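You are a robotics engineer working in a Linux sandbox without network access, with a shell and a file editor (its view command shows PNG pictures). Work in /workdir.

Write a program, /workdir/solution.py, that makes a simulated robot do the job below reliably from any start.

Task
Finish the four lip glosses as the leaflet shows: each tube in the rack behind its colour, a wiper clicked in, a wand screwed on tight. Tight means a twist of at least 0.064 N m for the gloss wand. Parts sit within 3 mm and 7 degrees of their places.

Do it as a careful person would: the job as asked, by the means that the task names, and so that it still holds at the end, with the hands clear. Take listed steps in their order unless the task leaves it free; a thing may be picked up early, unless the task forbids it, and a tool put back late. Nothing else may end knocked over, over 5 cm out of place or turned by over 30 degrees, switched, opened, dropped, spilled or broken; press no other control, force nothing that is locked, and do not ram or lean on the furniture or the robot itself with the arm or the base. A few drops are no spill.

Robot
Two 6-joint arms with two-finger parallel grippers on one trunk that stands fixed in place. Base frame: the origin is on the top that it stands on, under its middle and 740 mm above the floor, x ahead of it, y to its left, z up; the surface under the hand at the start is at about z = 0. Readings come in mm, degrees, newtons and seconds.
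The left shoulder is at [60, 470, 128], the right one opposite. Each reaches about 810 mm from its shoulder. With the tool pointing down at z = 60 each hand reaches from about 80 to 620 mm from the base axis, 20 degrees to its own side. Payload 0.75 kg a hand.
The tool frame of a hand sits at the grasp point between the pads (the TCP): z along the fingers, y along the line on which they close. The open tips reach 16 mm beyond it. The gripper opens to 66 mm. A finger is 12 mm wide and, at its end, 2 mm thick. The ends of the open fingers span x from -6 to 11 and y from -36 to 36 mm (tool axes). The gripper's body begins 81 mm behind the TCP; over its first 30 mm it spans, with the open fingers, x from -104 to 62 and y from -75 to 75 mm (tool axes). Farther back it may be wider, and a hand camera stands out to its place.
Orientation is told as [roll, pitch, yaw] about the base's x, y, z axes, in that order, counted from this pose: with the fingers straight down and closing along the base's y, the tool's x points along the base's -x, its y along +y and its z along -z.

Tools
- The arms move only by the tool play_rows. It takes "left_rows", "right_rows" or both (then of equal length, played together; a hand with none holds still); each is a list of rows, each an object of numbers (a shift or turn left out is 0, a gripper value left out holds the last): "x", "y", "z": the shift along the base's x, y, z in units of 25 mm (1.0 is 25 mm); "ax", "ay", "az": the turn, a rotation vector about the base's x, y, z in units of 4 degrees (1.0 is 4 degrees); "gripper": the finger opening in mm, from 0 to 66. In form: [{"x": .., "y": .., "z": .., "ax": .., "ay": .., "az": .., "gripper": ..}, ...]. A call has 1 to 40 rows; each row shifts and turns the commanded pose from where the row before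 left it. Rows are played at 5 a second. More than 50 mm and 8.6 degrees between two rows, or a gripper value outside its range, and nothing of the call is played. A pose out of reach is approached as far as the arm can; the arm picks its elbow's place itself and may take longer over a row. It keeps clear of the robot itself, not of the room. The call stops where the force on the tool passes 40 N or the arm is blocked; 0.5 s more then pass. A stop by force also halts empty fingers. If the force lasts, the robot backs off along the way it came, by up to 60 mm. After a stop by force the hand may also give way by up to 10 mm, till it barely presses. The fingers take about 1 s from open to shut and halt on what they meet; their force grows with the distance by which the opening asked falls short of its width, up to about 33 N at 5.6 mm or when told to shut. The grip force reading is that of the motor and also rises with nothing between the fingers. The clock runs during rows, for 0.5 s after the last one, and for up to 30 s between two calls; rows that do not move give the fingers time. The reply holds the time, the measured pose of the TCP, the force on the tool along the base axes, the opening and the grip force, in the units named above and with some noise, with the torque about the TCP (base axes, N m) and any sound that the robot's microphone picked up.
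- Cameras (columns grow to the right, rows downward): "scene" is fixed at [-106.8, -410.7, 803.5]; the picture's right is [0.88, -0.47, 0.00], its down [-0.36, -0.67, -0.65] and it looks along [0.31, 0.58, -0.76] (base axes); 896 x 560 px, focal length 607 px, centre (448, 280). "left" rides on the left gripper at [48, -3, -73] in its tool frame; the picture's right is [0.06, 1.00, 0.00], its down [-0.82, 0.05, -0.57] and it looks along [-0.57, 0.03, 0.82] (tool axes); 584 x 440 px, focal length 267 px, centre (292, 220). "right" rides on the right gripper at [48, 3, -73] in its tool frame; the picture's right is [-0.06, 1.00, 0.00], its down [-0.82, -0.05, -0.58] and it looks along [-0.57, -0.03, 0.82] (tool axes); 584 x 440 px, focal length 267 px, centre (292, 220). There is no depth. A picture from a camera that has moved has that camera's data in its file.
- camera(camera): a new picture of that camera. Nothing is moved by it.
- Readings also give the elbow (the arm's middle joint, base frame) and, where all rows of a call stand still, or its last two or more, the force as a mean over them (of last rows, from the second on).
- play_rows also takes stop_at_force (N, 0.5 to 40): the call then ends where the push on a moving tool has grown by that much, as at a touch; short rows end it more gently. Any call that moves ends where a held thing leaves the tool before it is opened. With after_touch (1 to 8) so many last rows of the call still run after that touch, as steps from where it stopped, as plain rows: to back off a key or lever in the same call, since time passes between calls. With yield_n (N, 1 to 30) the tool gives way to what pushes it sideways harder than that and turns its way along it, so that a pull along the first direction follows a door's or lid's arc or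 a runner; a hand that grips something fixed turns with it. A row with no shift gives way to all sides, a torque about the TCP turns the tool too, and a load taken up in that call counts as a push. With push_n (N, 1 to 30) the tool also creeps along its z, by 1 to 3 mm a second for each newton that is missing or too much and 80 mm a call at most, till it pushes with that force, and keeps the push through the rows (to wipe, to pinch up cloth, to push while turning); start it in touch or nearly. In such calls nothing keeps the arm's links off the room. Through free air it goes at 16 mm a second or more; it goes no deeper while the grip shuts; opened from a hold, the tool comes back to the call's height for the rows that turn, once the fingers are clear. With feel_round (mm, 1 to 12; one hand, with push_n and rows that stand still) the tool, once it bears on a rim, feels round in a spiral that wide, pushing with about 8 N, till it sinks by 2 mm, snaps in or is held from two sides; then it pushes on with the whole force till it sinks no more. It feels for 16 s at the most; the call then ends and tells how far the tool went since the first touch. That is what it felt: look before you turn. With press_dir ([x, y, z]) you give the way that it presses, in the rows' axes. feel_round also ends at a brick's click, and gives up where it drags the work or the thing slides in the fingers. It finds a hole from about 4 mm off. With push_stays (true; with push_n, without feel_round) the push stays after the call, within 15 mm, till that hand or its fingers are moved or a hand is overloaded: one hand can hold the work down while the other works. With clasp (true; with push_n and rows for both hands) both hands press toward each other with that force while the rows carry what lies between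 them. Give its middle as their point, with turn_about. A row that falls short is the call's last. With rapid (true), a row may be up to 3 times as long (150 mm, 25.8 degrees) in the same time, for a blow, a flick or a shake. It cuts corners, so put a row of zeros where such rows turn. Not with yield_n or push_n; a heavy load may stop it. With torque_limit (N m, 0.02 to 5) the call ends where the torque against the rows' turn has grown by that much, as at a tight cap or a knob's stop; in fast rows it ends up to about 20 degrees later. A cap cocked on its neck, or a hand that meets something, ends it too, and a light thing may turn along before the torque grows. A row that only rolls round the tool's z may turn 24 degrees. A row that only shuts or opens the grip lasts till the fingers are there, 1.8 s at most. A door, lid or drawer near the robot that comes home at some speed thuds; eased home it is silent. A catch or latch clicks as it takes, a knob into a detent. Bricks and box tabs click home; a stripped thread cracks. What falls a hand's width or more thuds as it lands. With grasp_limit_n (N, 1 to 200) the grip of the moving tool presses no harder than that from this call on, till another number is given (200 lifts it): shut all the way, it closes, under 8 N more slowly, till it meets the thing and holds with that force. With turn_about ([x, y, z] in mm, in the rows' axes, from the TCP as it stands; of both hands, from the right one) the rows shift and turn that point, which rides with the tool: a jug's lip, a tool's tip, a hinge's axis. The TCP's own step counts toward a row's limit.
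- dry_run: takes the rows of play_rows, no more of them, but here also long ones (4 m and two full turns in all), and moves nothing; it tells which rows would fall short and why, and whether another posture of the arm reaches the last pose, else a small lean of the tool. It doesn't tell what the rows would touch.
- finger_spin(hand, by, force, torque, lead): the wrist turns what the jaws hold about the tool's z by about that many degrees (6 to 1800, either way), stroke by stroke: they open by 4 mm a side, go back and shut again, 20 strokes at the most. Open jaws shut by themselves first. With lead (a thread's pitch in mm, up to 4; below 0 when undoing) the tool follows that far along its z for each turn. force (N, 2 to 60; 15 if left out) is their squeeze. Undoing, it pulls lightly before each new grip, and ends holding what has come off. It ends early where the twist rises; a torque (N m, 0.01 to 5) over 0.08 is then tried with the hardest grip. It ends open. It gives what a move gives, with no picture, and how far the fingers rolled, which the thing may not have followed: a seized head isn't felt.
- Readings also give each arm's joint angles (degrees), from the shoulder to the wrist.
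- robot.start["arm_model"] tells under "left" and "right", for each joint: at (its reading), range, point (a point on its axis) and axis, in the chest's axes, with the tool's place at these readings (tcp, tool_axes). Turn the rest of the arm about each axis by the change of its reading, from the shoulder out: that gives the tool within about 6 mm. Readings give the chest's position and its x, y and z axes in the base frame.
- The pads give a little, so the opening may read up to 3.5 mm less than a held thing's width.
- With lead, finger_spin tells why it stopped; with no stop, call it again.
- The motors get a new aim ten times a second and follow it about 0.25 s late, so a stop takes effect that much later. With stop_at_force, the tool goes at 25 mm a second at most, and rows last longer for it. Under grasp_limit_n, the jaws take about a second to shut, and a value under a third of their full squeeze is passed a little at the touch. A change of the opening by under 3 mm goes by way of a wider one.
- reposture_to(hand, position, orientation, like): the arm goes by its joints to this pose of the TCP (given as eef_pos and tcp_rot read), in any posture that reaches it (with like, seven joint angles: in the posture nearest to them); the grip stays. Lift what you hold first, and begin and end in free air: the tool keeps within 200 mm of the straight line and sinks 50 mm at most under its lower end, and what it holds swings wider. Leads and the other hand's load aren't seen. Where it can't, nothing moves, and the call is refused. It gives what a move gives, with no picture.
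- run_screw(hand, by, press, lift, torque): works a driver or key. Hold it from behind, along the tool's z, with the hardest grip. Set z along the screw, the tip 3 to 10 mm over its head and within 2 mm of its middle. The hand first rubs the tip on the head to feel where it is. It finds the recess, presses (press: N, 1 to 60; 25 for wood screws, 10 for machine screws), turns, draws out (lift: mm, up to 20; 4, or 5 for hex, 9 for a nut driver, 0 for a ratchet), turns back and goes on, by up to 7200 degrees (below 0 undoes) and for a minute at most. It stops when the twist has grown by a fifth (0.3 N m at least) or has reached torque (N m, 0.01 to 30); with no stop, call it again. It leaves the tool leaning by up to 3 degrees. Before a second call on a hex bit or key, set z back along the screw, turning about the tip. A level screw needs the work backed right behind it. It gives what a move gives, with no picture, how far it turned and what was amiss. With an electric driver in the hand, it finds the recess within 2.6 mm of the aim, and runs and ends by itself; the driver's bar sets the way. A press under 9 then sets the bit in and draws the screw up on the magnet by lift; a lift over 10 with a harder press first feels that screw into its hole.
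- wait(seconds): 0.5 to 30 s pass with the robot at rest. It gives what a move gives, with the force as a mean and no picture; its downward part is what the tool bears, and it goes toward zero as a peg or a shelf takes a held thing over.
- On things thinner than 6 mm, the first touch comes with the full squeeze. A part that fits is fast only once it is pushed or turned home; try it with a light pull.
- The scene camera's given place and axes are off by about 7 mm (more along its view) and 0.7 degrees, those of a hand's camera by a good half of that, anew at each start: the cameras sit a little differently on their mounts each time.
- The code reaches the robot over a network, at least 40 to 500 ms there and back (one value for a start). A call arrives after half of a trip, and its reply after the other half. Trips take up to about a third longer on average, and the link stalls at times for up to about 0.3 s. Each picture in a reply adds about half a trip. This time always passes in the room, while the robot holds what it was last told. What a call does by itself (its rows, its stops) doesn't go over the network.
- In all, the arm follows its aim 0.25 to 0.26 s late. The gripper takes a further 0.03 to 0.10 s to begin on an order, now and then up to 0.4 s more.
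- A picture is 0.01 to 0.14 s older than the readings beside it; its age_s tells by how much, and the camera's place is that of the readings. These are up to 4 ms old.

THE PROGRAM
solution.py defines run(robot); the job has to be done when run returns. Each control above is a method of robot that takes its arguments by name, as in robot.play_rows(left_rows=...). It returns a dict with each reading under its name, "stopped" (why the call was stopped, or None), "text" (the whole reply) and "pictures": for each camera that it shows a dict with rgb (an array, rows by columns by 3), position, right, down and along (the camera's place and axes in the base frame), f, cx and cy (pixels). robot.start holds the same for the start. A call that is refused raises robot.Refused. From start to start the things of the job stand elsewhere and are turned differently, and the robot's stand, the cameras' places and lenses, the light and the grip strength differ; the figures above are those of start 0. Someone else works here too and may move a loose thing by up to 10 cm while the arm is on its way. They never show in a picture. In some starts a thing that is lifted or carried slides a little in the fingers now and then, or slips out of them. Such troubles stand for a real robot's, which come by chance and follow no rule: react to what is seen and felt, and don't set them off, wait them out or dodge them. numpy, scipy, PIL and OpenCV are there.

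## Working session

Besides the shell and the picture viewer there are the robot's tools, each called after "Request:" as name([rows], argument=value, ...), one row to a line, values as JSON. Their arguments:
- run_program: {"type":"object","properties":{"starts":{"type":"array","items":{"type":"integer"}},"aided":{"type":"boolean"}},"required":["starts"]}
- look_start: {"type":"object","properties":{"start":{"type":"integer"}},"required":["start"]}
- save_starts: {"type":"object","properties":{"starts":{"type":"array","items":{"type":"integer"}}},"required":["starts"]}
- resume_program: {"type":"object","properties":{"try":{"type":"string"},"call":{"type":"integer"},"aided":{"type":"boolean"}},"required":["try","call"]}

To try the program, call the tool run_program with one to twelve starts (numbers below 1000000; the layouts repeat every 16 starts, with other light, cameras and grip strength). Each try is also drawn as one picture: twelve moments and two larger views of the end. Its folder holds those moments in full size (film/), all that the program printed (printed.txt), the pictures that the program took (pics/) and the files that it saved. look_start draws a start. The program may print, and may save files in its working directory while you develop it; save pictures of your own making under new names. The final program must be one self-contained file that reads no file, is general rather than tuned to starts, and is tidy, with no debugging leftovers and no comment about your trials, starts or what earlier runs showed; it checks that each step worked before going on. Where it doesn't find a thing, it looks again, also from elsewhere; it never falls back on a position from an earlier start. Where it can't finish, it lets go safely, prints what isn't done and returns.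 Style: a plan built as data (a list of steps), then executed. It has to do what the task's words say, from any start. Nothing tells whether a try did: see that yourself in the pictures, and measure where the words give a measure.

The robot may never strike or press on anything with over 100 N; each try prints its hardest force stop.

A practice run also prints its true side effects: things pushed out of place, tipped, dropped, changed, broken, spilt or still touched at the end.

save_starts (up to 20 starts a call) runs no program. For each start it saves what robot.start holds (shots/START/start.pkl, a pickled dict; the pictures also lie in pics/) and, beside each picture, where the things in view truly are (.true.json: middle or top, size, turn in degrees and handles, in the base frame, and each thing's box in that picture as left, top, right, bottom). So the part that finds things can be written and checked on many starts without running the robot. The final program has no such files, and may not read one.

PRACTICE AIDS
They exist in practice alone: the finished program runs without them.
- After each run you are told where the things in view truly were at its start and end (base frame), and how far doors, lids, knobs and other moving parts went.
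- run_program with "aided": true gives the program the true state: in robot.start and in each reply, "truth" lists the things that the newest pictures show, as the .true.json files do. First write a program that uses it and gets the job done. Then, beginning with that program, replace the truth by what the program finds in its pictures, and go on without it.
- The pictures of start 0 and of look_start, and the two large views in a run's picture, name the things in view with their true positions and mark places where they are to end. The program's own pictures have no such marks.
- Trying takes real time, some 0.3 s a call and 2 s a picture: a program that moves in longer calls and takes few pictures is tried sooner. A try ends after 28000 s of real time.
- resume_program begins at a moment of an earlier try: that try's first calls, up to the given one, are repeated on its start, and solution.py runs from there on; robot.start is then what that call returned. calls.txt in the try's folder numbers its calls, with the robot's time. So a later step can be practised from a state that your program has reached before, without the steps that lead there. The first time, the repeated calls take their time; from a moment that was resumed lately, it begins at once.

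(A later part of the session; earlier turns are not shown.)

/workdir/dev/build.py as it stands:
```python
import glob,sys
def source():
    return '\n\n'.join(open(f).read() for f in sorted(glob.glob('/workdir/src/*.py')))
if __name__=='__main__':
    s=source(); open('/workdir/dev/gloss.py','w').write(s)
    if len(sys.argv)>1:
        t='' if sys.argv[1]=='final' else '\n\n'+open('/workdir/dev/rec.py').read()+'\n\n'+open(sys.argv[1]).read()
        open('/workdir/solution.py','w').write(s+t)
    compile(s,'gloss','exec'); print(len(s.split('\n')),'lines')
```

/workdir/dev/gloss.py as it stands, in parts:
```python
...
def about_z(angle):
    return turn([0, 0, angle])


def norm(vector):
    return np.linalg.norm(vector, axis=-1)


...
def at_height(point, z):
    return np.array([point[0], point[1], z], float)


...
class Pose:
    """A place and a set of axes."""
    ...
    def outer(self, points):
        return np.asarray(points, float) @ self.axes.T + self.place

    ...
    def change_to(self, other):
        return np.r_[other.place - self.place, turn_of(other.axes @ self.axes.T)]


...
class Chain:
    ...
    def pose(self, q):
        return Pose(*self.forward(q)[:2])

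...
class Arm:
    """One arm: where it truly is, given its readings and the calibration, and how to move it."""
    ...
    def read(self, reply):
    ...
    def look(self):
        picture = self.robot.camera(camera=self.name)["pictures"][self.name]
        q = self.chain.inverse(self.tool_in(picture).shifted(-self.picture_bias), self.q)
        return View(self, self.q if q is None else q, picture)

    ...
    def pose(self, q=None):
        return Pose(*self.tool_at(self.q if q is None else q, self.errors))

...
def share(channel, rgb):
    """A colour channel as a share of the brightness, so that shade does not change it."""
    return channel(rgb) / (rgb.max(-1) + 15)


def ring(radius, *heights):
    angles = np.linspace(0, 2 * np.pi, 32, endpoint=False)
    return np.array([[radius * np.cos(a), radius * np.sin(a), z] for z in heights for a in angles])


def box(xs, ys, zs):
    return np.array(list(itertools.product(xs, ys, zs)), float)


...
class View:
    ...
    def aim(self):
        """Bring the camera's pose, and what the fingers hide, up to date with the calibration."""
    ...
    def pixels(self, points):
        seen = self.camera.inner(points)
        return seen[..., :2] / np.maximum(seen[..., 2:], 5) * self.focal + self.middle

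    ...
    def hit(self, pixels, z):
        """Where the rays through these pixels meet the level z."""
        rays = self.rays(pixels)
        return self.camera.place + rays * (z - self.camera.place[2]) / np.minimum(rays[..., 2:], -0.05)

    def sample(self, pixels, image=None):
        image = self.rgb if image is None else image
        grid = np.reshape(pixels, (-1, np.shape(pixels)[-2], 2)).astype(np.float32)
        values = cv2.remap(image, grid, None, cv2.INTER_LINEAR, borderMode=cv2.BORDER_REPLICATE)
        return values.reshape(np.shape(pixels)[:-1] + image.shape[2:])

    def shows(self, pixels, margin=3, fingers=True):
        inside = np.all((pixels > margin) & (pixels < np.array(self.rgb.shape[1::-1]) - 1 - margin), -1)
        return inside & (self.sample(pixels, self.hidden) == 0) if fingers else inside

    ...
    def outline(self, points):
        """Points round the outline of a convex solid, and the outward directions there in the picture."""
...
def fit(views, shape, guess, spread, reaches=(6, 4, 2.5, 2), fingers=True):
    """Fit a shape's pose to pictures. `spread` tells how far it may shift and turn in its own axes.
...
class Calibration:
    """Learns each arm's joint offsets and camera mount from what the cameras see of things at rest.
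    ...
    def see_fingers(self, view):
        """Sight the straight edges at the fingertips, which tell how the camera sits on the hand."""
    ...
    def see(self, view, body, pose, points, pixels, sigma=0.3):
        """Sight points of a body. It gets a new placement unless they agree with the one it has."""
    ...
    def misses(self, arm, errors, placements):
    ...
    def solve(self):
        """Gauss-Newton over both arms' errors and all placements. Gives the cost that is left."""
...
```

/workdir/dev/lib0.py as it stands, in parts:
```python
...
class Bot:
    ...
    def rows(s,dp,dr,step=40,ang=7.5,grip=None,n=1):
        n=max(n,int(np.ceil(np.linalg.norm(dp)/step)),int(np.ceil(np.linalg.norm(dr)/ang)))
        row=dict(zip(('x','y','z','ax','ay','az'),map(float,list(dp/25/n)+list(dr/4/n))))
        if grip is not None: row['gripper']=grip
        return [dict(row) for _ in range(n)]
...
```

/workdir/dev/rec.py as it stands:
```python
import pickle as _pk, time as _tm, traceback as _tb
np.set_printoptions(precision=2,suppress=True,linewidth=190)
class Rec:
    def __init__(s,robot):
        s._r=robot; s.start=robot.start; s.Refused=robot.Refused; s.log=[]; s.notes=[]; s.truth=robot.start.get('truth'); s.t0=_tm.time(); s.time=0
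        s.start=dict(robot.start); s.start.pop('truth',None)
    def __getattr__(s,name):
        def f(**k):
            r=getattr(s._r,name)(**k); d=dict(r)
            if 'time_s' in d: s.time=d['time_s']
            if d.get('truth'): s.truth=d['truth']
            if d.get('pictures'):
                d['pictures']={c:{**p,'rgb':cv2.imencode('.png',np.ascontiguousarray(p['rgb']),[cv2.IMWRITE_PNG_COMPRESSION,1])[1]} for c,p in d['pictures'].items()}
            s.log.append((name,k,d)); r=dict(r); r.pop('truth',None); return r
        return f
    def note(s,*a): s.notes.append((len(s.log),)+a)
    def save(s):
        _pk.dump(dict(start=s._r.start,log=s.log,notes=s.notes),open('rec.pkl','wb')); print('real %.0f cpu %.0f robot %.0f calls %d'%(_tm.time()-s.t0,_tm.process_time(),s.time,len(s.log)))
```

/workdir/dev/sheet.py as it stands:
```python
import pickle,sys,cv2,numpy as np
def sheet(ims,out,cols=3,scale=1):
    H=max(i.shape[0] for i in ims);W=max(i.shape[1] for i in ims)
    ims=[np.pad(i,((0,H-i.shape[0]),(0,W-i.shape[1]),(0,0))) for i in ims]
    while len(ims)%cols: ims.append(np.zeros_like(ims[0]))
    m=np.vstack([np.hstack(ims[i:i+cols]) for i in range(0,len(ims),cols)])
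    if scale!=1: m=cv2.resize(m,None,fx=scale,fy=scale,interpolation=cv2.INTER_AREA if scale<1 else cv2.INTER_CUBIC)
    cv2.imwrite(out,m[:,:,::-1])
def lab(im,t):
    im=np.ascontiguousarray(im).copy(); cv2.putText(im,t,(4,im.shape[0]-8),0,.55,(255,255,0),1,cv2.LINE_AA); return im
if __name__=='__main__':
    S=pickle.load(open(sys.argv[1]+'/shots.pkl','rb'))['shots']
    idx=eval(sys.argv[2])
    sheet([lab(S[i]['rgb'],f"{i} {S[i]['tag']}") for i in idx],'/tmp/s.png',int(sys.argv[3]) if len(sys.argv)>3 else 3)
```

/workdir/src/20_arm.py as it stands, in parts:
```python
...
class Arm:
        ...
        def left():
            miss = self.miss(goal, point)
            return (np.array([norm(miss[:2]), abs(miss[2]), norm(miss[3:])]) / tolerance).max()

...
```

Request:
run_program(starts=[0,1,2,7,12,14,4,11], aided=true)

```text
start 0: the program ran to its end; ended at 164 s after 68 calls; force stops 0; side effects: none; picture: runs/012_start0/film.png
truly, at the start (base frame, mm): filling rack middle [306.0, 134.0, 14.0], turned -59.0 degrees; pink gloss tube middle [331.0, 364.0, 35.0], turned -86.0 degrees; orange gloss tube middle [324.0, 471.0, 35.0], turned -86.0 degrees; red gloss tube middle [335.0, 310.0, 35.0], turned -86.0 degrees; purple gloss tube middle [327.0, 417.0, 35.0], turned -86.0 degrees; white wiper middle [224.0, 465.0, 21.0], turned 94.0 degrees; gloss wand middle [270.0, -27.0, 39.0], turned 114.0 degrees; white wiper middle [228.0, 411.0, 21.0], turned 94.0 degrees; gloss wand middle [278.0, -120.0, 52.0], turned 93.0 degrees; white wiper middle [231.0, 357.0, 21.0], turned 94.0 degrees; gloss wand middle [281.0, -174.0, 52.0], turned 93.0 degrees; white wiper middle [235.0, 303.0, 21.0], turned 94.0 degrees; gloss wand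 middle [269.0, -258.0, 18.0], turned -99.0 degrees; wand tray middle [299.0, -146.0, 28.0], turned -87.0 degrees; tube tray middle [284.0, 388.0, 11.0], turned -86.0 degrees; gloss leaflet middle [547.0, 160.0, 133.0], turned -91.0 degrees
truly, at the end (base frame, mm): filling rack middle [306.0, 134.0, 14.0], turned -59.0 degrees; pink gloss tube middle [331.0, 364.0, 35.0], turned -86.0 degrees; orange gloss tube middle [324.0, 471.0, 35.0], turned -86.0 degrees; red gloss tube middle [335.0, 310.0, 35.0], turned -86.0 degrees; purple gloss tube middle [327.0, 417.0, 35.0], turned -86.0 degrees; white wiper middle [224.0, 465.0, 21.0], turned 94.0 degrees; gloss wand middle [270.0, -27.0, 39.0], turned 114.0 degrees; white wiper middle [228.0, 411.0, 21.0], turned 94.0 degrees; gloss wand middle [278.0, -120.0, 52.0], turned 93.0 degrees; white wiper middle [231.0, 357.0, 21.0], turned 94.0 degrees; gloss wand middle [281.0, -174.0, 52.0], turned 93.0 degrees; white wiper middle [235.0, 303.0, 21.0], turned 94.0 degrees; gloss wand middle [269.0, -258.0, 18.0], turned -99.0 degrees; tube tray middle [284.0, 388.0, 11.0], turned -86.0 degrees; wand tray middle [299.0, -146.0, 28.0], turned -87.0 degrees; gloss leaflet middle [547.0, 160.0, 133.0], turned -91.0 degrees
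real 145 cpu 7 robot 164 calls 68

start 1: the program ran to its end; ended at 174 s after 80 calls; force stops 0; side effects: none; picture: runs/012_start1/film.png
truly, at the start (base frame, mm): filling rack middle [197.0, 56.0, 14.0], turned 28.0 degrees; pink gloss tube middle [298.0, 315.0, 35.0], turned -96.0 degrees; orange gloss tube middle [309.0, 422.0, 35.0], turned -96.0 degrees; red gloss tube middle [293.0, 261.0, 35.0], turned -96.0 degrees; purple gloss tube middle [303.0, 369.0, 35.0], turned -96.0 degrees; white wiper middle [193.0, 414.0, 11.0], turned -6.0 degrees; gloss wand middle [159.0, -29.0, 12.0], turned -86.0 degrees; white wiper middle [204.0, 378.0, 21.0], turned 84.0 degrees; gloss wand middle [225.0, -168.0, 52.0], turned 90.0 degrees; white wiper middle [199.0, 325.0, 21.0], turned 84.0 degrees; gloss wand middle [225.0, -222.0, 52.0], turned 90.0 degrees; white wiper middle [174.0, 253.0, 11.0], turned -46.0 degrees; gloss wand middle [225.0, -276.0, 52.0], turned 90.0 degrees; gloss leaflet middle [522.0, 67.0, 133.0], turned -89.0 degrees; wand tray middle [245.0, -195.0, 28.0], turned -90.0 degrees; tube tray middle [256.0, 346.0, 11.0], turned -96.0 degrees
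truly, at the end (base frame, mm): filling rack middle [197.0, 56.0, 14.0], turned 28.0 degrees; pink gloss tube middle [298.0, 315.0, 35.0], turned -96.0 degrees; orange gloss tube middle [309.0, 422.0, 35.0], turned -96.0 degrees; red gloss tube middle [293.0, 261.0, 35.0], turned -96.0 degrees; purple gloss tube middle [303.0, 369.0, 35.0], turned -96.0 degrees; white wiper middle [193.0, 414.0, 11.0], turned -6.0 degrees; gloss wand middle [159.0, -29.0, 12.0], turned -86.0 degrees; white wiper middle [204.0, 378.0, 21.0], turned 84.0 degrees; gloss wand middle [225.0, -168.0, 52.0], turned 90.0 degrees; white wiper middle [199.0, 325.0, 21.0], turned 84.0 degrees; gloss wand middle [225.0, -222.0, 52.0], turned 90.0 degrees; white wiper middle [174.0, 253.0, 11.0], turned -46.0 degrees; gloss wand middle [225.0, -276.0, 52.0], turned 90.0 degrees; tube tray middle [256.0, 346.0, 11.0], turned -96.0 degrees; wand tray middle [245.0, -195.0, 28.0], turned -90.0 degrees
real 164 cpu 7 robot 174 calls 80

start 2: the program ran to its end; ended at 131 s after 61 calls; force stops 0; side effects: none; picture: runs/012_start2/film.png
truly, at the start (base frame, mm): filling rack middle [255.0, 47.0, 14.0], turned 152.0 degrees; pink gloss tube middle [344.0, 248.0, 35.0], turned -92.0 degrees; orange gloss tube middle [347.0, 356.0, 35.0], turned -92.0 degrees; red gloss tube middle [342.0, 194.0, 35.0], turned -92.0 degrees; purple gloss tube middle [345.0, 302.0, 35.0], turned -92.0 degrees; white wiper middle [247.0, 359.0, 21.0], turned 88.0 degrees; gloss wand middle [287.0, -164.0, 52.0], turned 83.0 degrees; white wiper middle [245.0, 305.0, 21.0], turned 88.0 degrees; gloss wand middle [281.0, -218.0, 52.0], turned 83.0 degrees; white wiper middle [244.0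, 251.0, 21.0], turned 88.0 degrees; gloss wand middle [274.0, -271.0, 52.0], turned 83.0 degrees; white wiper middle [242.0, 197.0, 21.0], turned 88.0 degrees; gloss wand middle [260.0, -358.0, 51.0], turned 145.0 degrees; wand tray middle [297.0, -247.0, 28.0], turned -97.0 degrees; tube tray middle [300.0, 276.0, 11.0], turned -92.0 degrees; gloss leaflet middle [561.0, 13.0, 133.0], turned -86.0 degrees
truly, at the end (base frame, mm): filling rack middle [255.0, 47.0, 14.0], turned 152.0 degrees; pink gloss tube middle [344.0, 248.0, 35.0], turned -92.0 degrees; orange gloss tube middle [347.0, 356.0, 35.0], turned -92.0 degrees; red gloss tube middle [342.0, 194.0, 35.0], turned -92.0 degrees; purple gloss tube middle [345.0, 302.0, 35.0], turned -92.0 degrees; white wiper middle [247.0, 359.0, 21.0], turned 88.0 degrees; gloss wand middle [287.0, -164.0, 52.0], turned 83.0 degrees; white wiper middle [245.0, 305.0, 21.0], turned 88.0 degrees; gloss wand middle [281.0, -218.0, 52.0], turned 83.0 degrees; white wiper middle [244.0, 251.0, 21.0], turned 88.0 degrees; gloss wand middle [274.0, -271.0, 52.0], turned 83.0 degrees; white wiper middle [242.0, 197.0, 21.0], turned 88.0 degrees; gloss wand middle [260.0, -358.0, 51.0], turned 145.0 degrees; tube tray middle [300.0, 276.0, 11.0], turned -92.0 degrees; wand tray middle [297.0, -247.0, 28.0], turned -97.0 degrees
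real 125 cpu 6 robot 131 calls 61

start 7: the program ran to its end; ended at 153 s after 76 calls; force stops 0; side effects: none; picture: runs/012_start7/film.png
truly, at the start (base frame, mm): filling rack middle [269.0, 8.0, 14.0], turned -92.0 degrees; pink gloss tube middle [346.0, 289.0, 35.0], turned -83.0 degrees; orange gloss tube middle [333.0, 396.0, 35.0], turned -83.0 degrees; red gloss tube middle [353.0, 235.0, 35.0], turned -83.0 degrees; purple gloss tube middle [339.0, 343.0, 35.0], turned -83.0 degrees; white wiper middle [236.0, 410.0, 12.0], turned 16.0 degrees; gloss wand middle [270.0, -185.0, 52.0], turned 87.0 degrees; white wiper middle [240.0, 330.0, 21.0], turned 97.0 degrees; gloss wand middle [255.0, -242.0, 17.0], turned 88.0 degrees; white wiper middle [247.0, 277.0, 21.0], turned 97.0 degrees; gloss wand middle [265.0, -293.0, 52.0], turned 87.0 degrees; white wiper middle [253.0, 223.0, 21.0], turned 97.0 degrees; gloss wand middle [262.0, -347.0, 52.0], turned 87.0 degrees; wand tray middle [286.0, -267.0, 28.0], turned -93.0 degrees; tube tray middle [298.0, 310.0, 11.0], turned -83.0 degrees; gloss leaflet middle [570.0, -86.0, 133.0], turned -92.0 degrees
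truly, at the end (base frame, mm): filling rack middle [269.0, 8.0, 14.0], turned -92.0 degrees; pink gloss tube middle [346.0, 289.0, 35.0], turned -83.0 degrees; orange gloss tube middle [333.0, 396.0, 35.0], turned -83.0 degrees; red gloss tube middle [353.0, 235.0, 35.0], turned -83.0 degrees; purple gloss tube middle [339.0, 343.0, 35.0], turned -83.0 degrees; white wiper middle [236.0, 410.0, 12.0], turned 16.0 degrees; gloss wand middle [270.0, -185.0, 52.0], turned 87.0 degrees; white wiper middle [240.0, 330.0, 21.0], turned 97.0 degrees; gloss wand middle [255.0, -242.0, 17.0], turned 88.0 degrees; white wiper middle [247.0, 277.0, 21.0], turned 97.0 degrees; gloss wand middle [265.0, -293.0, 52.0], turned 87.0 degrees; white wiper middle [253.0, 223.0, 21.0], turned 97.0 degrees; gloss wand middle [262.0, -347.0, 52.0], turned 87.0 degrees; tube tray middle [298.0, 310.0, 11.0], turned -83.0 degrees; wand tray middle [286.0, -267.0, 28.0], turned -93.0 degrees
real 148 cpu 7 robot 153 calls 76

start 12: the program ran to its end; ended at 138 s after 69 calls; force stops 0; side effects: none; picture: runs/012_start12/film.png
truly, at the start (base frame, mm): filling rack middle [248.0, 14.0, 14.0], turned 45.0 degrees; pink gloss tube middle [322.0, 252.0, 35.0], turned -87.0 degrees; orange gloss tube middle [316.0, 360.0, 35.0], turned -87.0 degrees; red gloss tube middle [324.0, 198.0, 35.0], turned -87.0 degrees; purple gloss tube middle [319.0, 306.0, 35.0], turned -87.0 degrees; white wiper middle [216.0, 355.0, 21.0], turned 93.0 degrees; gloss wand middle [290.0, -156.0, 52.0], turned 83.0 degrees; white wiper middle [233.0, 281.0, 12.0], turned 19.0 degrees; gloss wand middle [284.0, -209.0, 52.0], turned 83.0 degrees; white wiper middle [222.0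, 247.0, 21.0], turned 93.0 degrees; gloss wand middle [277.0, -263.0, 52.0], turned 83.0 degrees; white wiper middle [225.0, 193.0, 21.0], turned 93.0 degrees; gloss wand middle [270.0, -317.0, 52.0], turned 83.0 degrees; tube tray middle [275.0, 277.0, 11.0], turned -87.0 degrees; wand tray middle [300.0, -239.0, 28.0], turned -97.0 degrees; gloss leaflet middle [559.0, -73.0, 133.0], turned -92.0 degrees
truly, at the end (base frame, mm): filling rack middle [248.0, 14.0, 14.0], turned 45.0 degrees; pink gloss tube middle [322.0, 252.0, 35.0], turned -87.0 degrees; orange gloss tube middle [316.0, 360.0, 35.0], turned -87.0 degrees; red gloss tube middle [324.0, 198.0, 35.0], turned -87.0 degrees; purple gloss tube middle [319.0, 306.0, 35.0], turned -87.0 degrees; white wiper middle [216.0, 355.0, 21.0], turned 93.0 degrees; gloss wand middle [290.0, -156.0, 52.0], turned 83.0 degrees; white wiper middle [233.0, 281.0, 12.0], turned 19.0 degrees; gloss wand middle [284.0, -209.0, 52.0], turned 83.0 degrees; white wiper middle [222.0, 247.0, 21.0], turned 93.0 degrees; gloss wand middle [277.0, -263.0, 52.0], turned 83.0 degrees; white wiper middle [225.0, 193.0, 21.0], turned 93.0 degrees; gloss wand middle [270.0, -317.0, 52.0], turned 83.0 degrees; tube tray middle [275.0, 277.0, 11.0], turned -87.0 degrees; wand tray middle [300.0, -239.0, 28.0], turned -97.0 degrees
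real 134 cpu 6 robot 138 calls 69

start 14: the program ran to its end; ended at 141 s after 68 calls; force stops 0; side effects: none; picture: runs/012_start14/film.png
truly, at the start (base frame, mm): filling rack middle [267.0, -23.0, 14.0], turned 148.0 degrees; pink gloss tube middle [332.0, 293.0, 35.0], turned -99.0 degrees; orange gloss tube middle [349.0, 399.0, 35.0], turned -99.0 degrees; red gloss tube middle [324.0, 239.0, 35.0], turned -99.0 degrees; purple gloss tube middle [340.0, 346.0, 35.0], turned -99.0 degrees; white wiper middle [250.0, 415.0, 21.0], turned 81.0 degrees; gloss wand middle [275.0, -165.0, 52.0], turned 91.0 degrees; white wiper middle [242.0, 361.0, 21.0], turned 81.0 degrees; gloss wand middle [276.0, -219.0, 52.0], turned 91.0 degrees; white wiper middle [233.0, 308.0, 21.0], turned 81.0 degrees; gloss wand middle [277.0, -273.0, 52.0], turned 91.0 degrees; white wiper middle [225.0, 255.0, 21.0], turned 81.0 degrees; gloss wand middle [274.0, -369.0, 38.0], turned 40.0 degrees; wand tray middle [297.0, -245.0, 28.0], turned -89.0 degrees; tube tray middle [292.0, 326.0, 11.0], turned -99.0 degrees; gloss leaflet middle [561.0, 9.0, 133.0], turned -87.0 degrees
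truly, at the end (base frame, mm): filling rack middle [267.0, -23.0, 14.0], turned 148.0 degrees; pink gloss tube middle [332.0, 293.0, 35.0], turned -99.0 degrees; orange gloss tube middle [349.0, 399.0, 35.0], turned -99.0 degrees; red gloss tube middle [324.0, 239.0, 35.0], turned -99.0 degrees; purple gloss tube middle [340.0, 346.0, 35.0], turned -99.0 degrees; gloss wand middle [275.0, -165.0, 52.0], turned 91.0 degrees; white wiper middle [242.0, 361.0, 21.0], turned 81.0 degrees; gloss wand middle [276.0, -219.0, 52.0], turned 91.0 degrees; white wiper middle [233.0, 308.0, 21.0], turned 81.0 degrees; gloss wand middle [277.0, -273.0, 52.0], turned 91.0 degrees; white wiper middle [225.0, 255.0, 21.0], turned 81.0 degrees; gloss wand middle [274.0, -369.0, 38.0], turned 40.0 degrees; tube tray middle [292.0, 326.0, 11.0], turned -99.0 degrees; wand tray middle [297.0, -245.0, 28.0], turned -89.0 degrees
real 134 cpu 6 robot 141 calls 68

start 4: the program ran to its end; ended at 159 s after 62 calls; force stops 0; side effects: none; picture: runs/012_start4/film.png
truly, at the start (base frame, mm): filling rack middle [353.0, 129.0, 14.0], turned 161.0 degrees; pink gloss tube middle [392.0, 387.0, 35.0], turned -89.0 degrees; orange gloss tube middle [390.0, 495.0, 35.0], turned -89.0 degrees; red gloss tube middle [393.0, 333.0, 35.0], turned -89.0 degrees; purple gloss tube middle [391.0, 441.0, 35.0], turned -89.0 degrees; white wiper middle [290.0, 493.0, 21.0], turned 91.0 degrees; gloss wand middle [294.0, -84.0, 17.0], turned 121.0 degrees; white wiper middle [291.0, 439.0, 21.0], turned 91.0 degrees; gloss wand middle [286.0, -142.0, 52.0], turned 100.0 degrees; white wiper middle [292.0, 385.0, 21.0], turned 91.0 degrees; gloss wand middle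 [295.0, -195.0, 52.0], turned 100.0 degrees; white wiper middle [293.0, 331.0, 21.0], turned 91.0 degrees; gloss wand middle [305.0, -249.0, 52.0], turned 100.0 degrees; wand tray middle [310.0, -165.0, 28.0], turned -80.0 degrees; tube tray middle [346.0, 413.0, 11.0], turned -89.0 degrees; gloss leaflet middle [612.0, 117.0, 133.0], turned -89.0 degrees
truly, at the end (base frame, mm): filling rack middle [353.0, 129.0, 14.0], turned 161.0 degrees; pink gloss tube middle [392.0, 387.0, 35.0], turned -89.0 degrees; orange gloss tube middle [390.0, 495.0, 35.0], turned -89.0 degrees; red gloss tube middle [393.0, 333.0, 35.0], turned -89.0 degrees; purple gloss tube middle [391.0, 441.0, 35.0], turned -89.0 degrees; white wiper middle [290.0, 493.0, 21.0], turned 91.0 degrees; gloss wand middle [294.0, -84.0, 17.0], turned 121.0 degrees; white wiper middle [291.0, 439.0, 21.0], turned 91.0 degrees; gloss wand middle [286.0, -142.0, 52.0], turned 100.0 degrees; white wiper middle [292.0, 385.0, 21.0], turned 91.0 degrees; gloss wand middle [295.0, -195.0, 52.0], turned 100.0 degrees; white wiper middle [293.0, 331.0, 21.0], turned 91.0 degrees; gloss wand middle [305.0, -249.0, 52.0], turned 100.0 degrees; tube tray middle [346.0, 413.0, 11.0], turned -89.0 degrees; wand tray middle [310.0, -165.0, 28.0], turned -80.0 degrees
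real 135 cpu 6 robot 159 calls 62

start 11: the program ran to its end; ended at 156 s after 77 calls; force stops 0; side effects: none; picture: runs/012_start11/film.png
truly, at the start (base frame, mm): filling rack middle [273.0, 6.0, 14.0], turned 63.0 degrees; pink gloss tube middle [350.0, 240.0, 35.0], turned -86.0 degrees; orange gloss tube middle [343.0, 348.0, 35.0], turned -86.0 degrees; red gloss tube middle [353.0, 186.0, 35.0], turned -86.0 degrees; purple gloss tube middle [346.0, 294.0, 35.0], turned -86.0 degrees; white wiper middle [226.0, 360.0, 11.0], turned -135.0 degrees; gloss wand middle [275.0, -164.0, 52.0], turned 90.0 degrees; white wiper middle [247.0, 288.0, 21.0], turned 94.0 degrees; gloss wand middle [275.0, -218.0, 52.0], turned 90.0 degrees; white wiper middle [250.0, 234.0, 21.0], turned 94.0 degrees; gloss wand middle [275.0, -272.0, 52.0], turned 90.0 degrees; white wiper middle [253.0, 180.0, 21.0], turned 94.0 degrees; gloss wand middle [223.0, -376.0, 12.0], turned -77.0 degrees; tube tray middle [303.0, 264.0, 11.0], turned -86.0 degrees; wand tray middle [295.0, -245.0, 28.0], turned -90.0 degrees; gloss leaflet middle [562.0, 21.0, 133.0], turned -89.0 degrees
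truly, at the end (base frame, mm): filling rack middle [273.0, 6.0, 14.0], turned 63.0 degrees; pink gloss tube middle [350.0, 240.0, 35.0], turned -86.0 degrees; orange gloss tube middle [343.0, 348.0, 35.0], turned -86.0 degrees; red gloss tube middle [353.0, 186.0, 35.0], turned -86.0 degrees; purple gloss tube middle [346.0, 294.0, 35.0], turned -86.0 degrees; white wiper middle [226.0, 360.0, 11.0], turned -135.0 degrees; gloss wand middle [275.0, -164.0, 52.0], turned 90.0 degrees; white wiper middle [247.0, 288.0, 21.0], turned 94.0 degrees; gloss wand middle [275.0, -218.0, 52.0], turned 90.0 degrees; white wiper middle [250.0, 234.0, 21.0], turned 94.0 degrees; gloss wand middle [275.0, -272.0, 52.0], turned 90.0 degrees; white wiper middle [253.0, 180.0, 21.0], turned 94.0 degrees; gloss wand middle [223.0, -376.0, 12.0], turned -77.0 degrees; tube tray middle [303.0, 264.0, 11.0], turned -86.0 degrees; wand tray middle [295.0, -245.0, 28.0], turned -90.0 degrees
real 151 cpu 7 robot 156 calls 77
```

```bash
cd /workdir/dev; cat > rp.py <<'E'
import pickle,glob,sys
import gloss
from gloss import *
from sheet import sheet,lab
np.set_printoptions(precision=2,suppress=True,linewidth=190)
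def path(r): return r if '/' in r else '/workdir/runs/'+r
def load(r): return pickle.load(open(path(r)+'/rec.pkl','rb'))
def decode(d):
    d=dict(d); d['pictures']={c:{**p,'rgb':cv2.imdecode(p['rgb'],1)} for c,p in d['pictures'].items()}; return d
class Fake:
    def __init__(s,D): s.start=D['start']; s.next=None
    def camera(s,camera): return s.next
def views(r):
    D=load(r); F=Fake(D); A={h:Arm(F,h) for h in('left','right')}; V=[]; tags={n[0]:n[3] for n in D['notes'] if n[1]=='view'}
    for i,(name,k,d) in enumerate(D['log']):
        if name=='camera':
            F.next=decode(d); v=A[k['camera']].look(); v.tag=tags.get(i+1,''); v.truth=d.get('truth',[]); v.i=i; V.append(v)
        elif 'left_eef_pos' in d:
            for a in A.values(): a.read(d)
    return A,V,D
def u8(v): return np.clip(v.rgb*1.15,0,255).astype('u1')
def zoom(v,P,k=4,w=70,dots=(),raw=False):
    c=v.pixels(np.array(P,float)); x,y=(c-w).round().astype(int)
    im=cv2.warpAffine(u8(v),np.array([[k,0,-x*k+(k-1)/2],[0,k,-y*k+(k-1)/2]],float),(2*w*k,2*w*k),flags=cv2.INTER_CUBIC)
    for px,col in dots:
        for u in np.atleast_2d(px):
            q=((u-[x,y])*k+(k-1)/2)
            if np.abs(q).max()<5000: cv2.circle(im,tuple(q.round().astype(int).tolist()),1,col,-1)
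    return im
def outl(v,shape,pose): return np.vstack([v.pixels(v.outline(pose.outer(s[0]))[0]) for s in shape])
def things(V,name):
    T=[]
    for v in V:
        for t in v.truth:
            if name in t['name'] and not any(norm(np.array(u['centre'])-t['centre'])<8 for u in T): T.append(t)
    return T
def tpose(t): return Pose([t['centre'][0],t['centre'][1],0],about_z(t['yaw']))
E
cat > t1.py <<'E'
from rp import *
A,V,D=views(sys.argv[1])
ims=[]
for v in V:
    if v.tag in sys.argv[2]:
        im=u8(v); c=cv2.findContours(v.hidden,cv2.RETR_LIST,1)[0]; cv2.drawContours(im,c,-1,(0,255,0)); ims.append(lab(im,f'{v.i} {v.arm.name} {v.tag}'))
sheet(ims,'/tmp/s.png',4,.75)
E
python t1.py 012_start1 survey,rack
```

```text
(no output)
```

View /tmp/s.png

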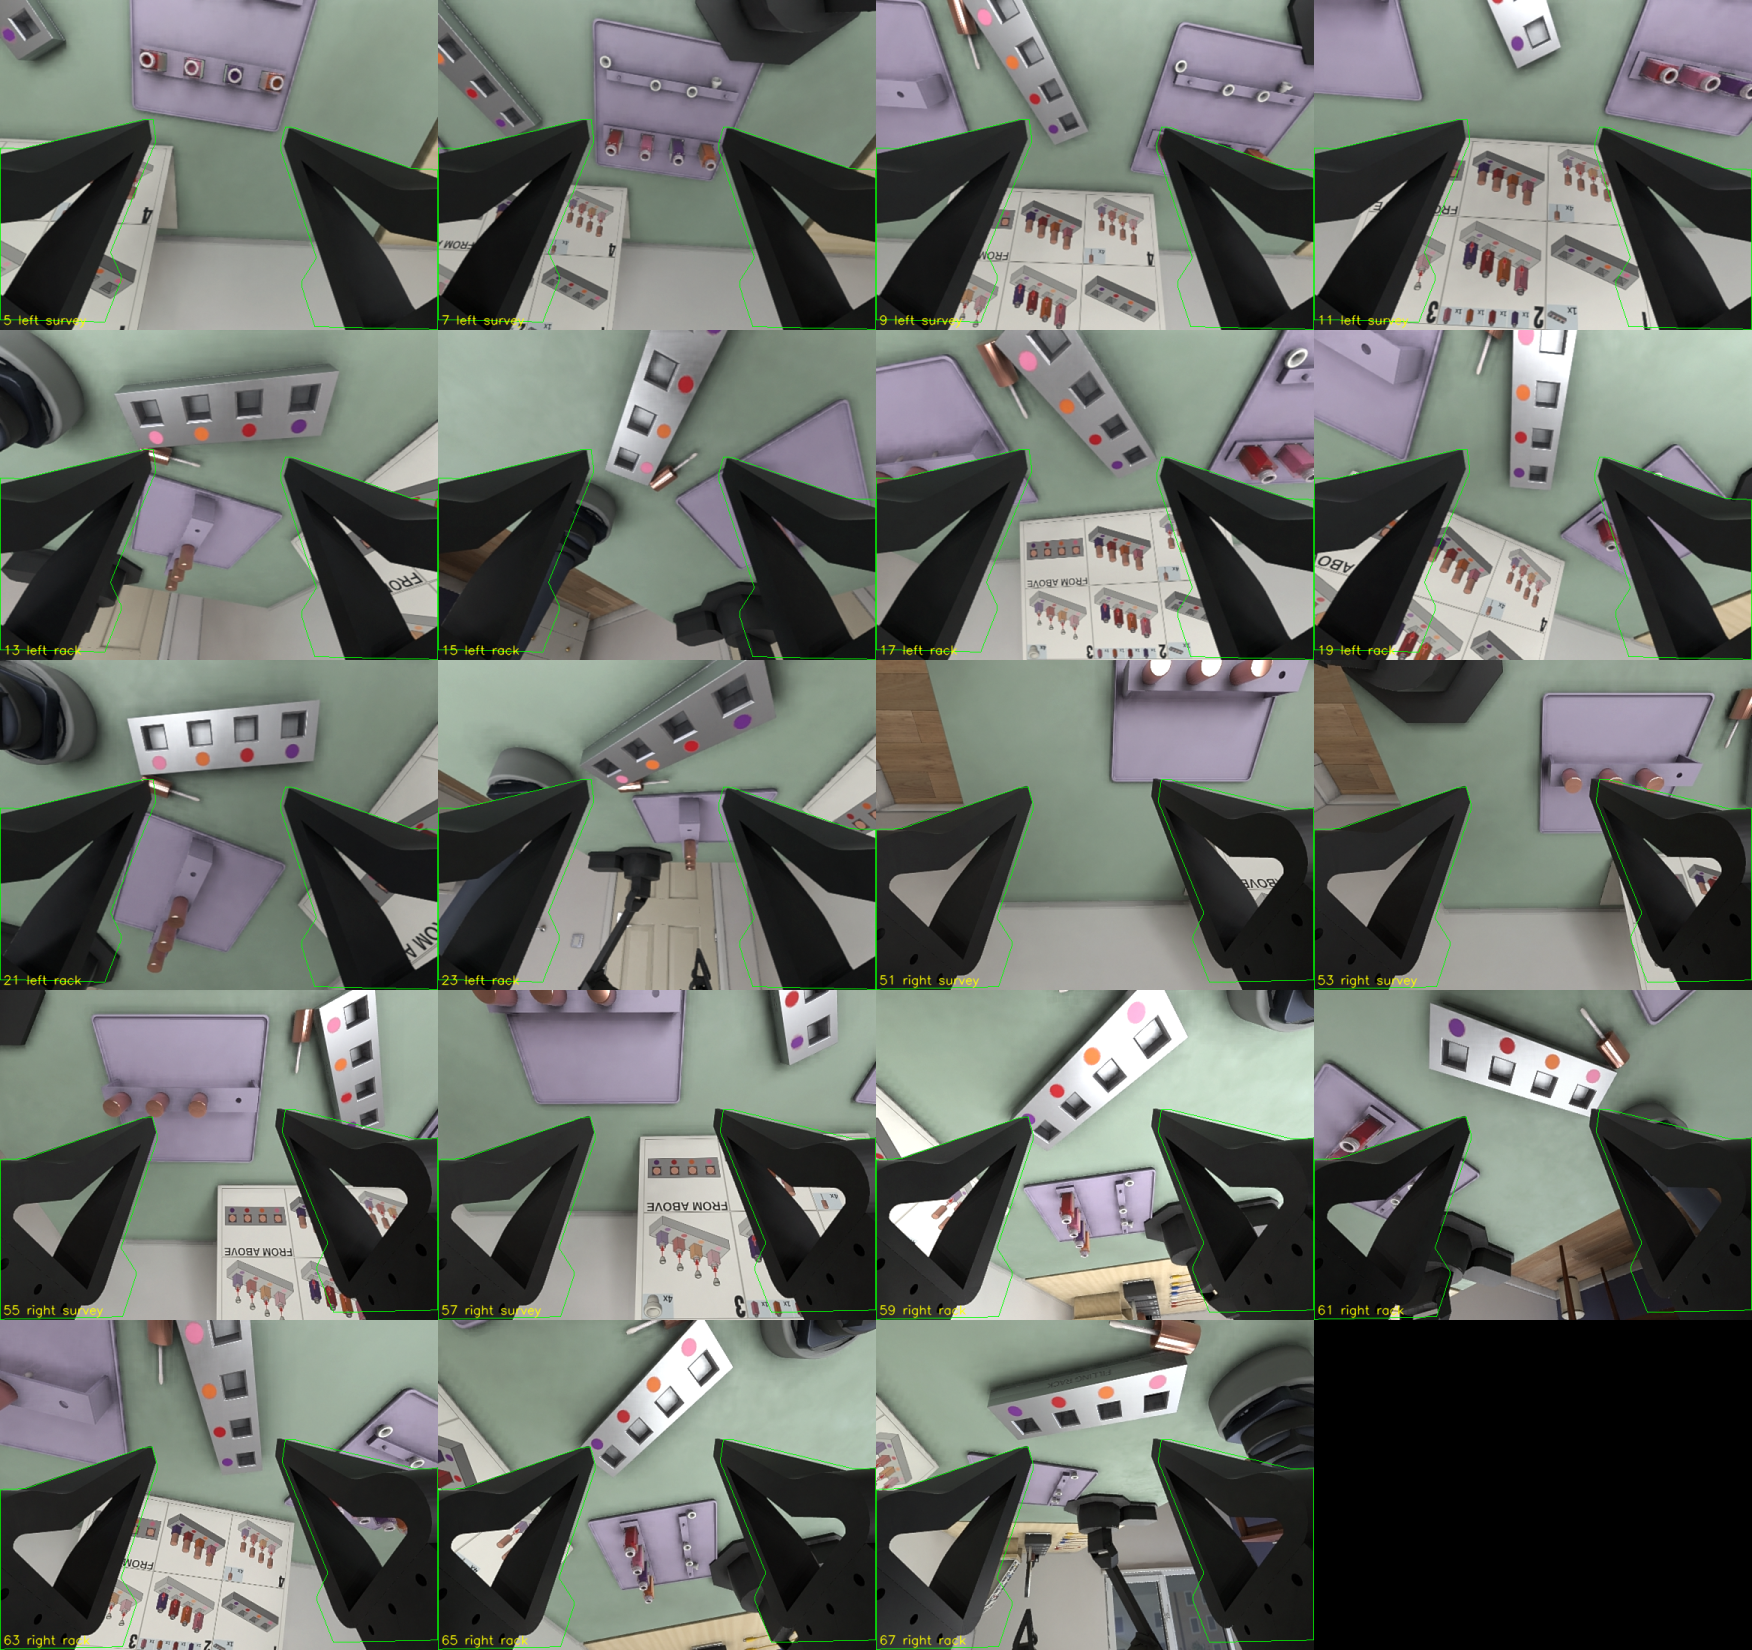

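```bash
cd /workdir; cat > src/50_find.py <<'E'
# ---------------------------------------------------------------- finding things

COLOURS = {"pink": (1.0, 0.60, 0.80), "orange": (1.0, 0.58, 0.32), "red": (1.0, 0.24, 0.30), "purple": (0.80, 0.38, 1.0)}
RACK_TOP = 27.0
RACK = box((-103.7, 103.7), (-30.75, 30.75), (0, RACK_TOP))
DOTS = np.array([[x, -18.2, RACK_TOP] for x in (-78, -26, 26, 78)])
POCKETS = DOTS + [0, 27, 0]
DOT = [(ring(8, 0), vivid)]


def colour_gaps(rgb):
    return norm(np.array(list(COLOURS.values())) - rgb / rgb.max())


def find_dots(view):
    """The coloured dots that a picture shows on the level of the rack's top: colour and pixel of each."""
    mask = share(vivid, cv2.GaussianBlur(view.rgb, (0, 0), 0.8)) > 0.22
    dots = []
    for contour in cv2.findContours(mask.astype(np.uint8), cv2.RETR_LIST, cv2.CHAIN_APPROX_NONE)[0]:
        pixels = contour[:, 0].astype(float)
        points = view.hit(pixels, RACK_TOP)
        radii = norm(points - points.mean(0))
        if len(pixels) < 14 or not 5.5 < radii.mean() < 11 or radii.std() > 0.16 * radii.mean():
            continue
        pose, score = fit([view], DOT, Pose(points.mean(0)), [2, 2, 15, 0, 0, 0], (3, 2))
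        colours = view.sample(view.pixels(pose.outer(ring(4, 0))))
        gaps = colour_gaps(np.median(colours, 0))
        if score > 0.7 and gaps.min() < 0.3 and view.shows(pixels, 1).mean() > 0.85:
            dots.append((list(COLOURS)[gaps.argmin()], view.pixels(pose.place)))
    return dots


def lay_flat(model, points):
    """The pose on the table that takes the model's points to these, and the worst gap that is left."""
    a, b = ((each - each.mean(0))[:, :2] @ [1, 1j] for each in (model, points))
    axes = about_z(np.degrees(np.angle(np.vdot(a, b))))
    pose = Pose(at_height(points.mean(0) - axes @ model.mean(0), 0), axes)
    return pose, norm(pose.outer(model) - points).max()


def find_rack(view, order=None):
    """The rack's pose, its colours in order, and the dots that it was found by. None if it is not seen.

    Until the order is known, all four dots must show, and the pockets' side is told by the rack's body.
    """
    dots = find_dots(view)
    for count in (4, 3, 2) if order else (4,):
        best = None
        for chosen in itertools.combinations(dots, count):
            names, pixels = [name for name, _ in chosen], np.array([pixel for _, pixel in chosen])
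            if len(set(names)) < count:
                continue
            points = view.hit(pixels, RACK_TOP)
            along = np.argsort(norm(points - points[norm(points - points[0]).argmax()]))
            for colours in [order] if order else [[names[i] for i in way] for way in (along, along[::-1])]:
                model = DOTS[[colours.index(name) for name in names]]
                pose, gap = lay_flat(model, points)
                body = view.pixels(pose.outer(box(np.linspace(-100, 100, 21), (-28, 0, 26), (RACK_TOP,))))
                bare = share(green, view.sample(body))[view.shows(body)] > 0.05
                if gap < 3 + 0.07 * np.ptp(model[:, 0]) and len(bare) and bare.mean() < 0.4:
                    if best is None or bare.mean() + gap / 50 < best[0]:
                        best = bare.mean() + gap / 50, pose, colours, model, pixels
        if best:
            return best[1:]
    return None
E
cd dev; python build.py; cat > t2.py <<'E'
from rp import *
import time
def calib(r,verbose=False,tags=('survey','rack')):
    A,V,D=views(r); C=Calibration(list(A.values())); order=None
    rack=things(V,'rack')[0]
    for v in V:
        v.aim(); n=len(C.rows[v.arm])
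        if v.tag=='survey': C.see_fingers(v); C.solve(); v.aim()
        nf=len(C.rows[v.arm])-n
        f=find_rack(v,order) if v.tag in tags else None
        if f:
            pose,order,model,px=f; C.see(v,'rack',pose,model,px); v.aim()
            p,g=lay_flat(model,v.hit(px,27))
        if verbose: print(v.i,v.arm.name,v.tag,'fing',nf,len(find_dots(v)),(len(model),order[0],tpose(rack).change_to(p)[[0,1,5]],'%.2f'%g,'cost %.1f'%C.cost,len(C.placements)) if f else None)
    for v in V: v.aim()
    return A,V,C,order
if __name__=='__main__':
  for r in sys.argv[1:]:
    t=time.time(); A,V,C,order=calib(r,len(sys.argv)==2)
    print(r,order,'cost %.1f'%C.cost,len(C.placements),C.placements[-1],things(V,'rack')[0]['centre'],'t %.1f'%(time.time()-t))
    for a in A.values():
        m=C.misses(a,a.errors,C.placements); f=C.rows[a][:,1]<0
        print('   ',a.name,a.errors,'fing',f.sum(),'%.2f'%(m[f].std()*1.2),'dots',(~f).sum(),'%.2f'%(m[~f].std()*.3))
E
python t2.py 012_start1; python t2.py 012_start{0,2,4,7,11,12,14}
```

```text
676 lines
5 left survey fing 119 0 None
7 left survey fing 119 0 None
9 left survey fing 118 4 None
11 left survey fing 119 4 None
13 left rack fing 0 4 (4, 'pink', array([ 2.42,  3.73, -0.66]), '0.03', 'cost 4.5', 1)
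15 left rack fing 0 3 (3, 'pink', array([ 5.25, -1.54, -0.88]), '0.08', 'cost 6.5', 1)
17 left rack fing 0 4 (4, 'pink', array([ 6.11, -0.98, -0.27]), '0.13', 'cost 8.1', 1)
19 left rack fing 0 3 (3, 'pink', array([ 6.23, -1.08,  0.27]), '0.04', 'cost 8.3', 1)
21 left rack fing 0 4 (4, 'pink', array([ 6.1 , -1.04,  0.08]), '0.06', 'cost 9.0', 1)
23 left rack fing 0 4 (4, 'pink', array([ 6.44, -0.2 ,  0.11]), '0.19', 'cost 13.4', 1)
26 left wiper fing 0 2 None
28 left wiper fing 0 0 None
30 left wiper fing 0 0 None
33 left wiper fing 0 3 None
35 left wiper fing 0 0 None
37 left wiper fing 0 2 None
40 left wiper fing 0 4 None
42 left wiper fing 0 0 None
45 left gloss tube fing 0 0 None
47 left gloss tube fing 0 0 None
51 right survey fing 101 0 None
53 right survey fing 103 0 None
55 right survey fing 103 3 (3, 'pink', array([-0.81, -2.66, -0.8 ]), '0.06', 'cost 24.2', 1)
57 right survey fing 103 2 None
59 right rack fing 0 3 (3, 'pink', array([ 0.43, -2.11, -0.79]), '0.07', 'cost 28.2', 1)
61 right rack fing 0 4 (4, 'pink', array([ 1.08, -1.82, -0.79]), '0.05', 'cost 29.3', 1)
63 right rack fing 0 4 (4, 'pink', array([ 0.89, -1.82, -0.84]), '0.11', 'cost 30.2', 1)
65 right rack fing 0 4 (4, 'pink', array([ 0.82, -1.9 , -0.88]), '0.13', 'cost 30.7', 1)
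67 right rack fing 0 4 (4, 'pink', array([ 1.78, -1.41, -0.98]), '0.07', 'cost 35.0', 1)
70 right gloss wand fing 0 3 None
72 right gloss wand fing 0 4 None
75 right gloss wand fing 0 4 None
77 right gloss wand fing 0 0 None
012_start1 ['pink', 'orange', 'red', 'purple'] cost 35.0 1 [198.86  54.64  27.05] [197.0, 56.0, 14.0] t 6.2
    left [ 0.6  -0.15 -0.21 -0.35 -1.03  0.6   0.02 -0.03 -0.    0.25 -1.2   0.55  1.54  0.16 -0.09  0.1 ] fing 475 0.14 dots 44 0.13
    right [-0.81 -0.14 -0.2   1.17  1.26 -3.65  0.07 -0.12  0.   -0.25  2.64  2.17 -9.41 -0.19 -0.21  0.03] fing 410 0.13 dots 44 0.10
012_start0 ['pink', 'orange', 'red', 'purple'] cost 107.3 2 [302.54 133.31 -58.98] [306.0, 134.0, 14.0] t 3.9
    left [ 0.4  -0.22  0.41 -0.12 -0.13 -0.21  0.18 -0.13 -0.    0.02 -0.05  1.69  3.41 -0.2   0.08  0.07] fing 478 0.20 dots 66 0.48
    right [-0.79  0.1  -0.4   0.16  3.33 -1.51  0.13  0.07  0.   -0.02  0.99  1.94 10.7  -0.08 -0.13 -0.04] fing 0 nan dots 26 0.13
012_start2 ['pink', 'orange', 'red', 'purple'] cost 49.5 1 [249.79  45.24 152.25] [255.0, 47.0, 14.0] t 5.3
    left [ 2.05  0.22 -0.17 -3.66 -0.48  2.08  0.01  0.1  -0.   -0.32 -4.98 -0.71  8.06  0.09  0.19 -0.19] fing 525 0.16 dots 36 0.17
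    right [ 0.55  0.45 -0.57 -2.33  2.74 -4.18 -0.14  0.06  0.    0.32 -0.31  0.21 -0.22  0.22  0.17  0.36] fing 461 0.13 dots 42 0.14
012_start4 ['pink', 'orange', 'red', 'purple'] cost 45.6 1 [349.34 132.73 162.23] [353.0, 129.0, 14.0] t 5.1
    left [ 0.48  0.17  0.27 -3.13  1.17  0.42 -0.11 -0.06  0.   -0.34 -2.19  6.24  5.82  0.35 -0.02  0.32] fing 503 0.16 dots 50 0.13
    right [ 1.99  1.09 -0.93 -3.78 -0.77  1.92 -0.02 -0.03 -0.    0.34 -0.97  0.79 -4.67  0.17 -0.5   0.56] fing 444 0.16 dots 28 0.10
012_start7 ['pink', 'orange', 'red', 'purple'] cost 50.2 1 [266.07   8.95 -91.86] [269.0, 8.0, 14.0] t 5.9
    left [ 2.04  1.11 -0.61 -4.71  0.21  0.15 -0.23  0.03 -0.   -0.04 -5.03 -2.99 -1.7   0.   -0.29 -0.04] fing 462 0.13 dots 32 0.12
    right [-0.87  0.26 -0.34  2.01  1.37 -0.53 -0.02  0.19  0.    0.04  6.62  1.64  5.15 -0.28  0.23  0.26] fing 476 0.16 dots 64 0.16
012_start11 ['pink', 'orange', 'red', 'purple'] cost 42.1 1 [272.23   5.5   62.88] [273.0, 6.0, 14.0] t 6.0
    left [ 0.52  0.25 -0.11 -1.04 -0.04  0.97  0.03 -0.03  0.   -0.25 -2.69  1.88 -0.38 -0.12  0.44  0.02] fing 464 0.18 dots 46 0.17
    right [ 1.03  0.51 -0.31 -2.56 -0.09  0.55 -0.12  0.04 -0.    0.25 -3.99 -2.11 -3.28 -0.25  0.37  0.35] fing 449 0.14 dots 54 0.08
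012_start12 ['pink', 'orange', 'red', 'purple'] cost 31.6 1 [244.5   14.09  45.75] [248.0, 14.0, 14.0] t 6.1
    left [-0.1  -0.78  0.85  0.02  0.27 -0.98  0.13  0.07  0.   -0.09  2.11  3.08 -1.25  0.07  0.01  0.41] fing 442 0.15 dots 40 0.11
    right [ 0.43 -0.16 -0.16 -0.79  0.74 -1.6  -0.05  0.11 -0.    0.09 -0.43  2.76 -4.81  0.07  0.73  0.  ] fing 435 0.12 dots 58 0.10
012_start14 ['pink', 'orange', 'red', 'purple'] cost 60.1 1 [270.12 -25.23 148.01] [267.0, -23.0, 14.0] t 6.3
    left [-1.88 -0.36  0.13  4.44  0.21 -3.76 -0.12 -0.07  0.    0.18 -0.42  1.55  1.52  0.15 -0.33 -0.66] fing 471 0.15 dots 30 0.12
    right [ 0.55  0.32 -0.18 -2.31 -0.71 -1.73  0.18  0.13 -0.   -0.18 -1.34 -1.22  4.2   0.14  0.09  0.1 ] fing 495 0.17 dots 56 0.22
numpy/_core/_methods.py:222: RuntimeWarning: Degrees of freedom <= 0 for slice
  ret = _var(a, axis=axis, dtype=dtype, out=out, ddof=ddof,
numpy/_core/_methods.py:180: RuntimeWarning: invalid value encountered in divide
  arrmean = um.true_divide(arrmean, div, out=arrmean,
numpy/_core/_methods.py:214: RuntimeWarning: invalid value encountered in scalar divide
  ret = ret.dtype.type(ret / rcount)
```

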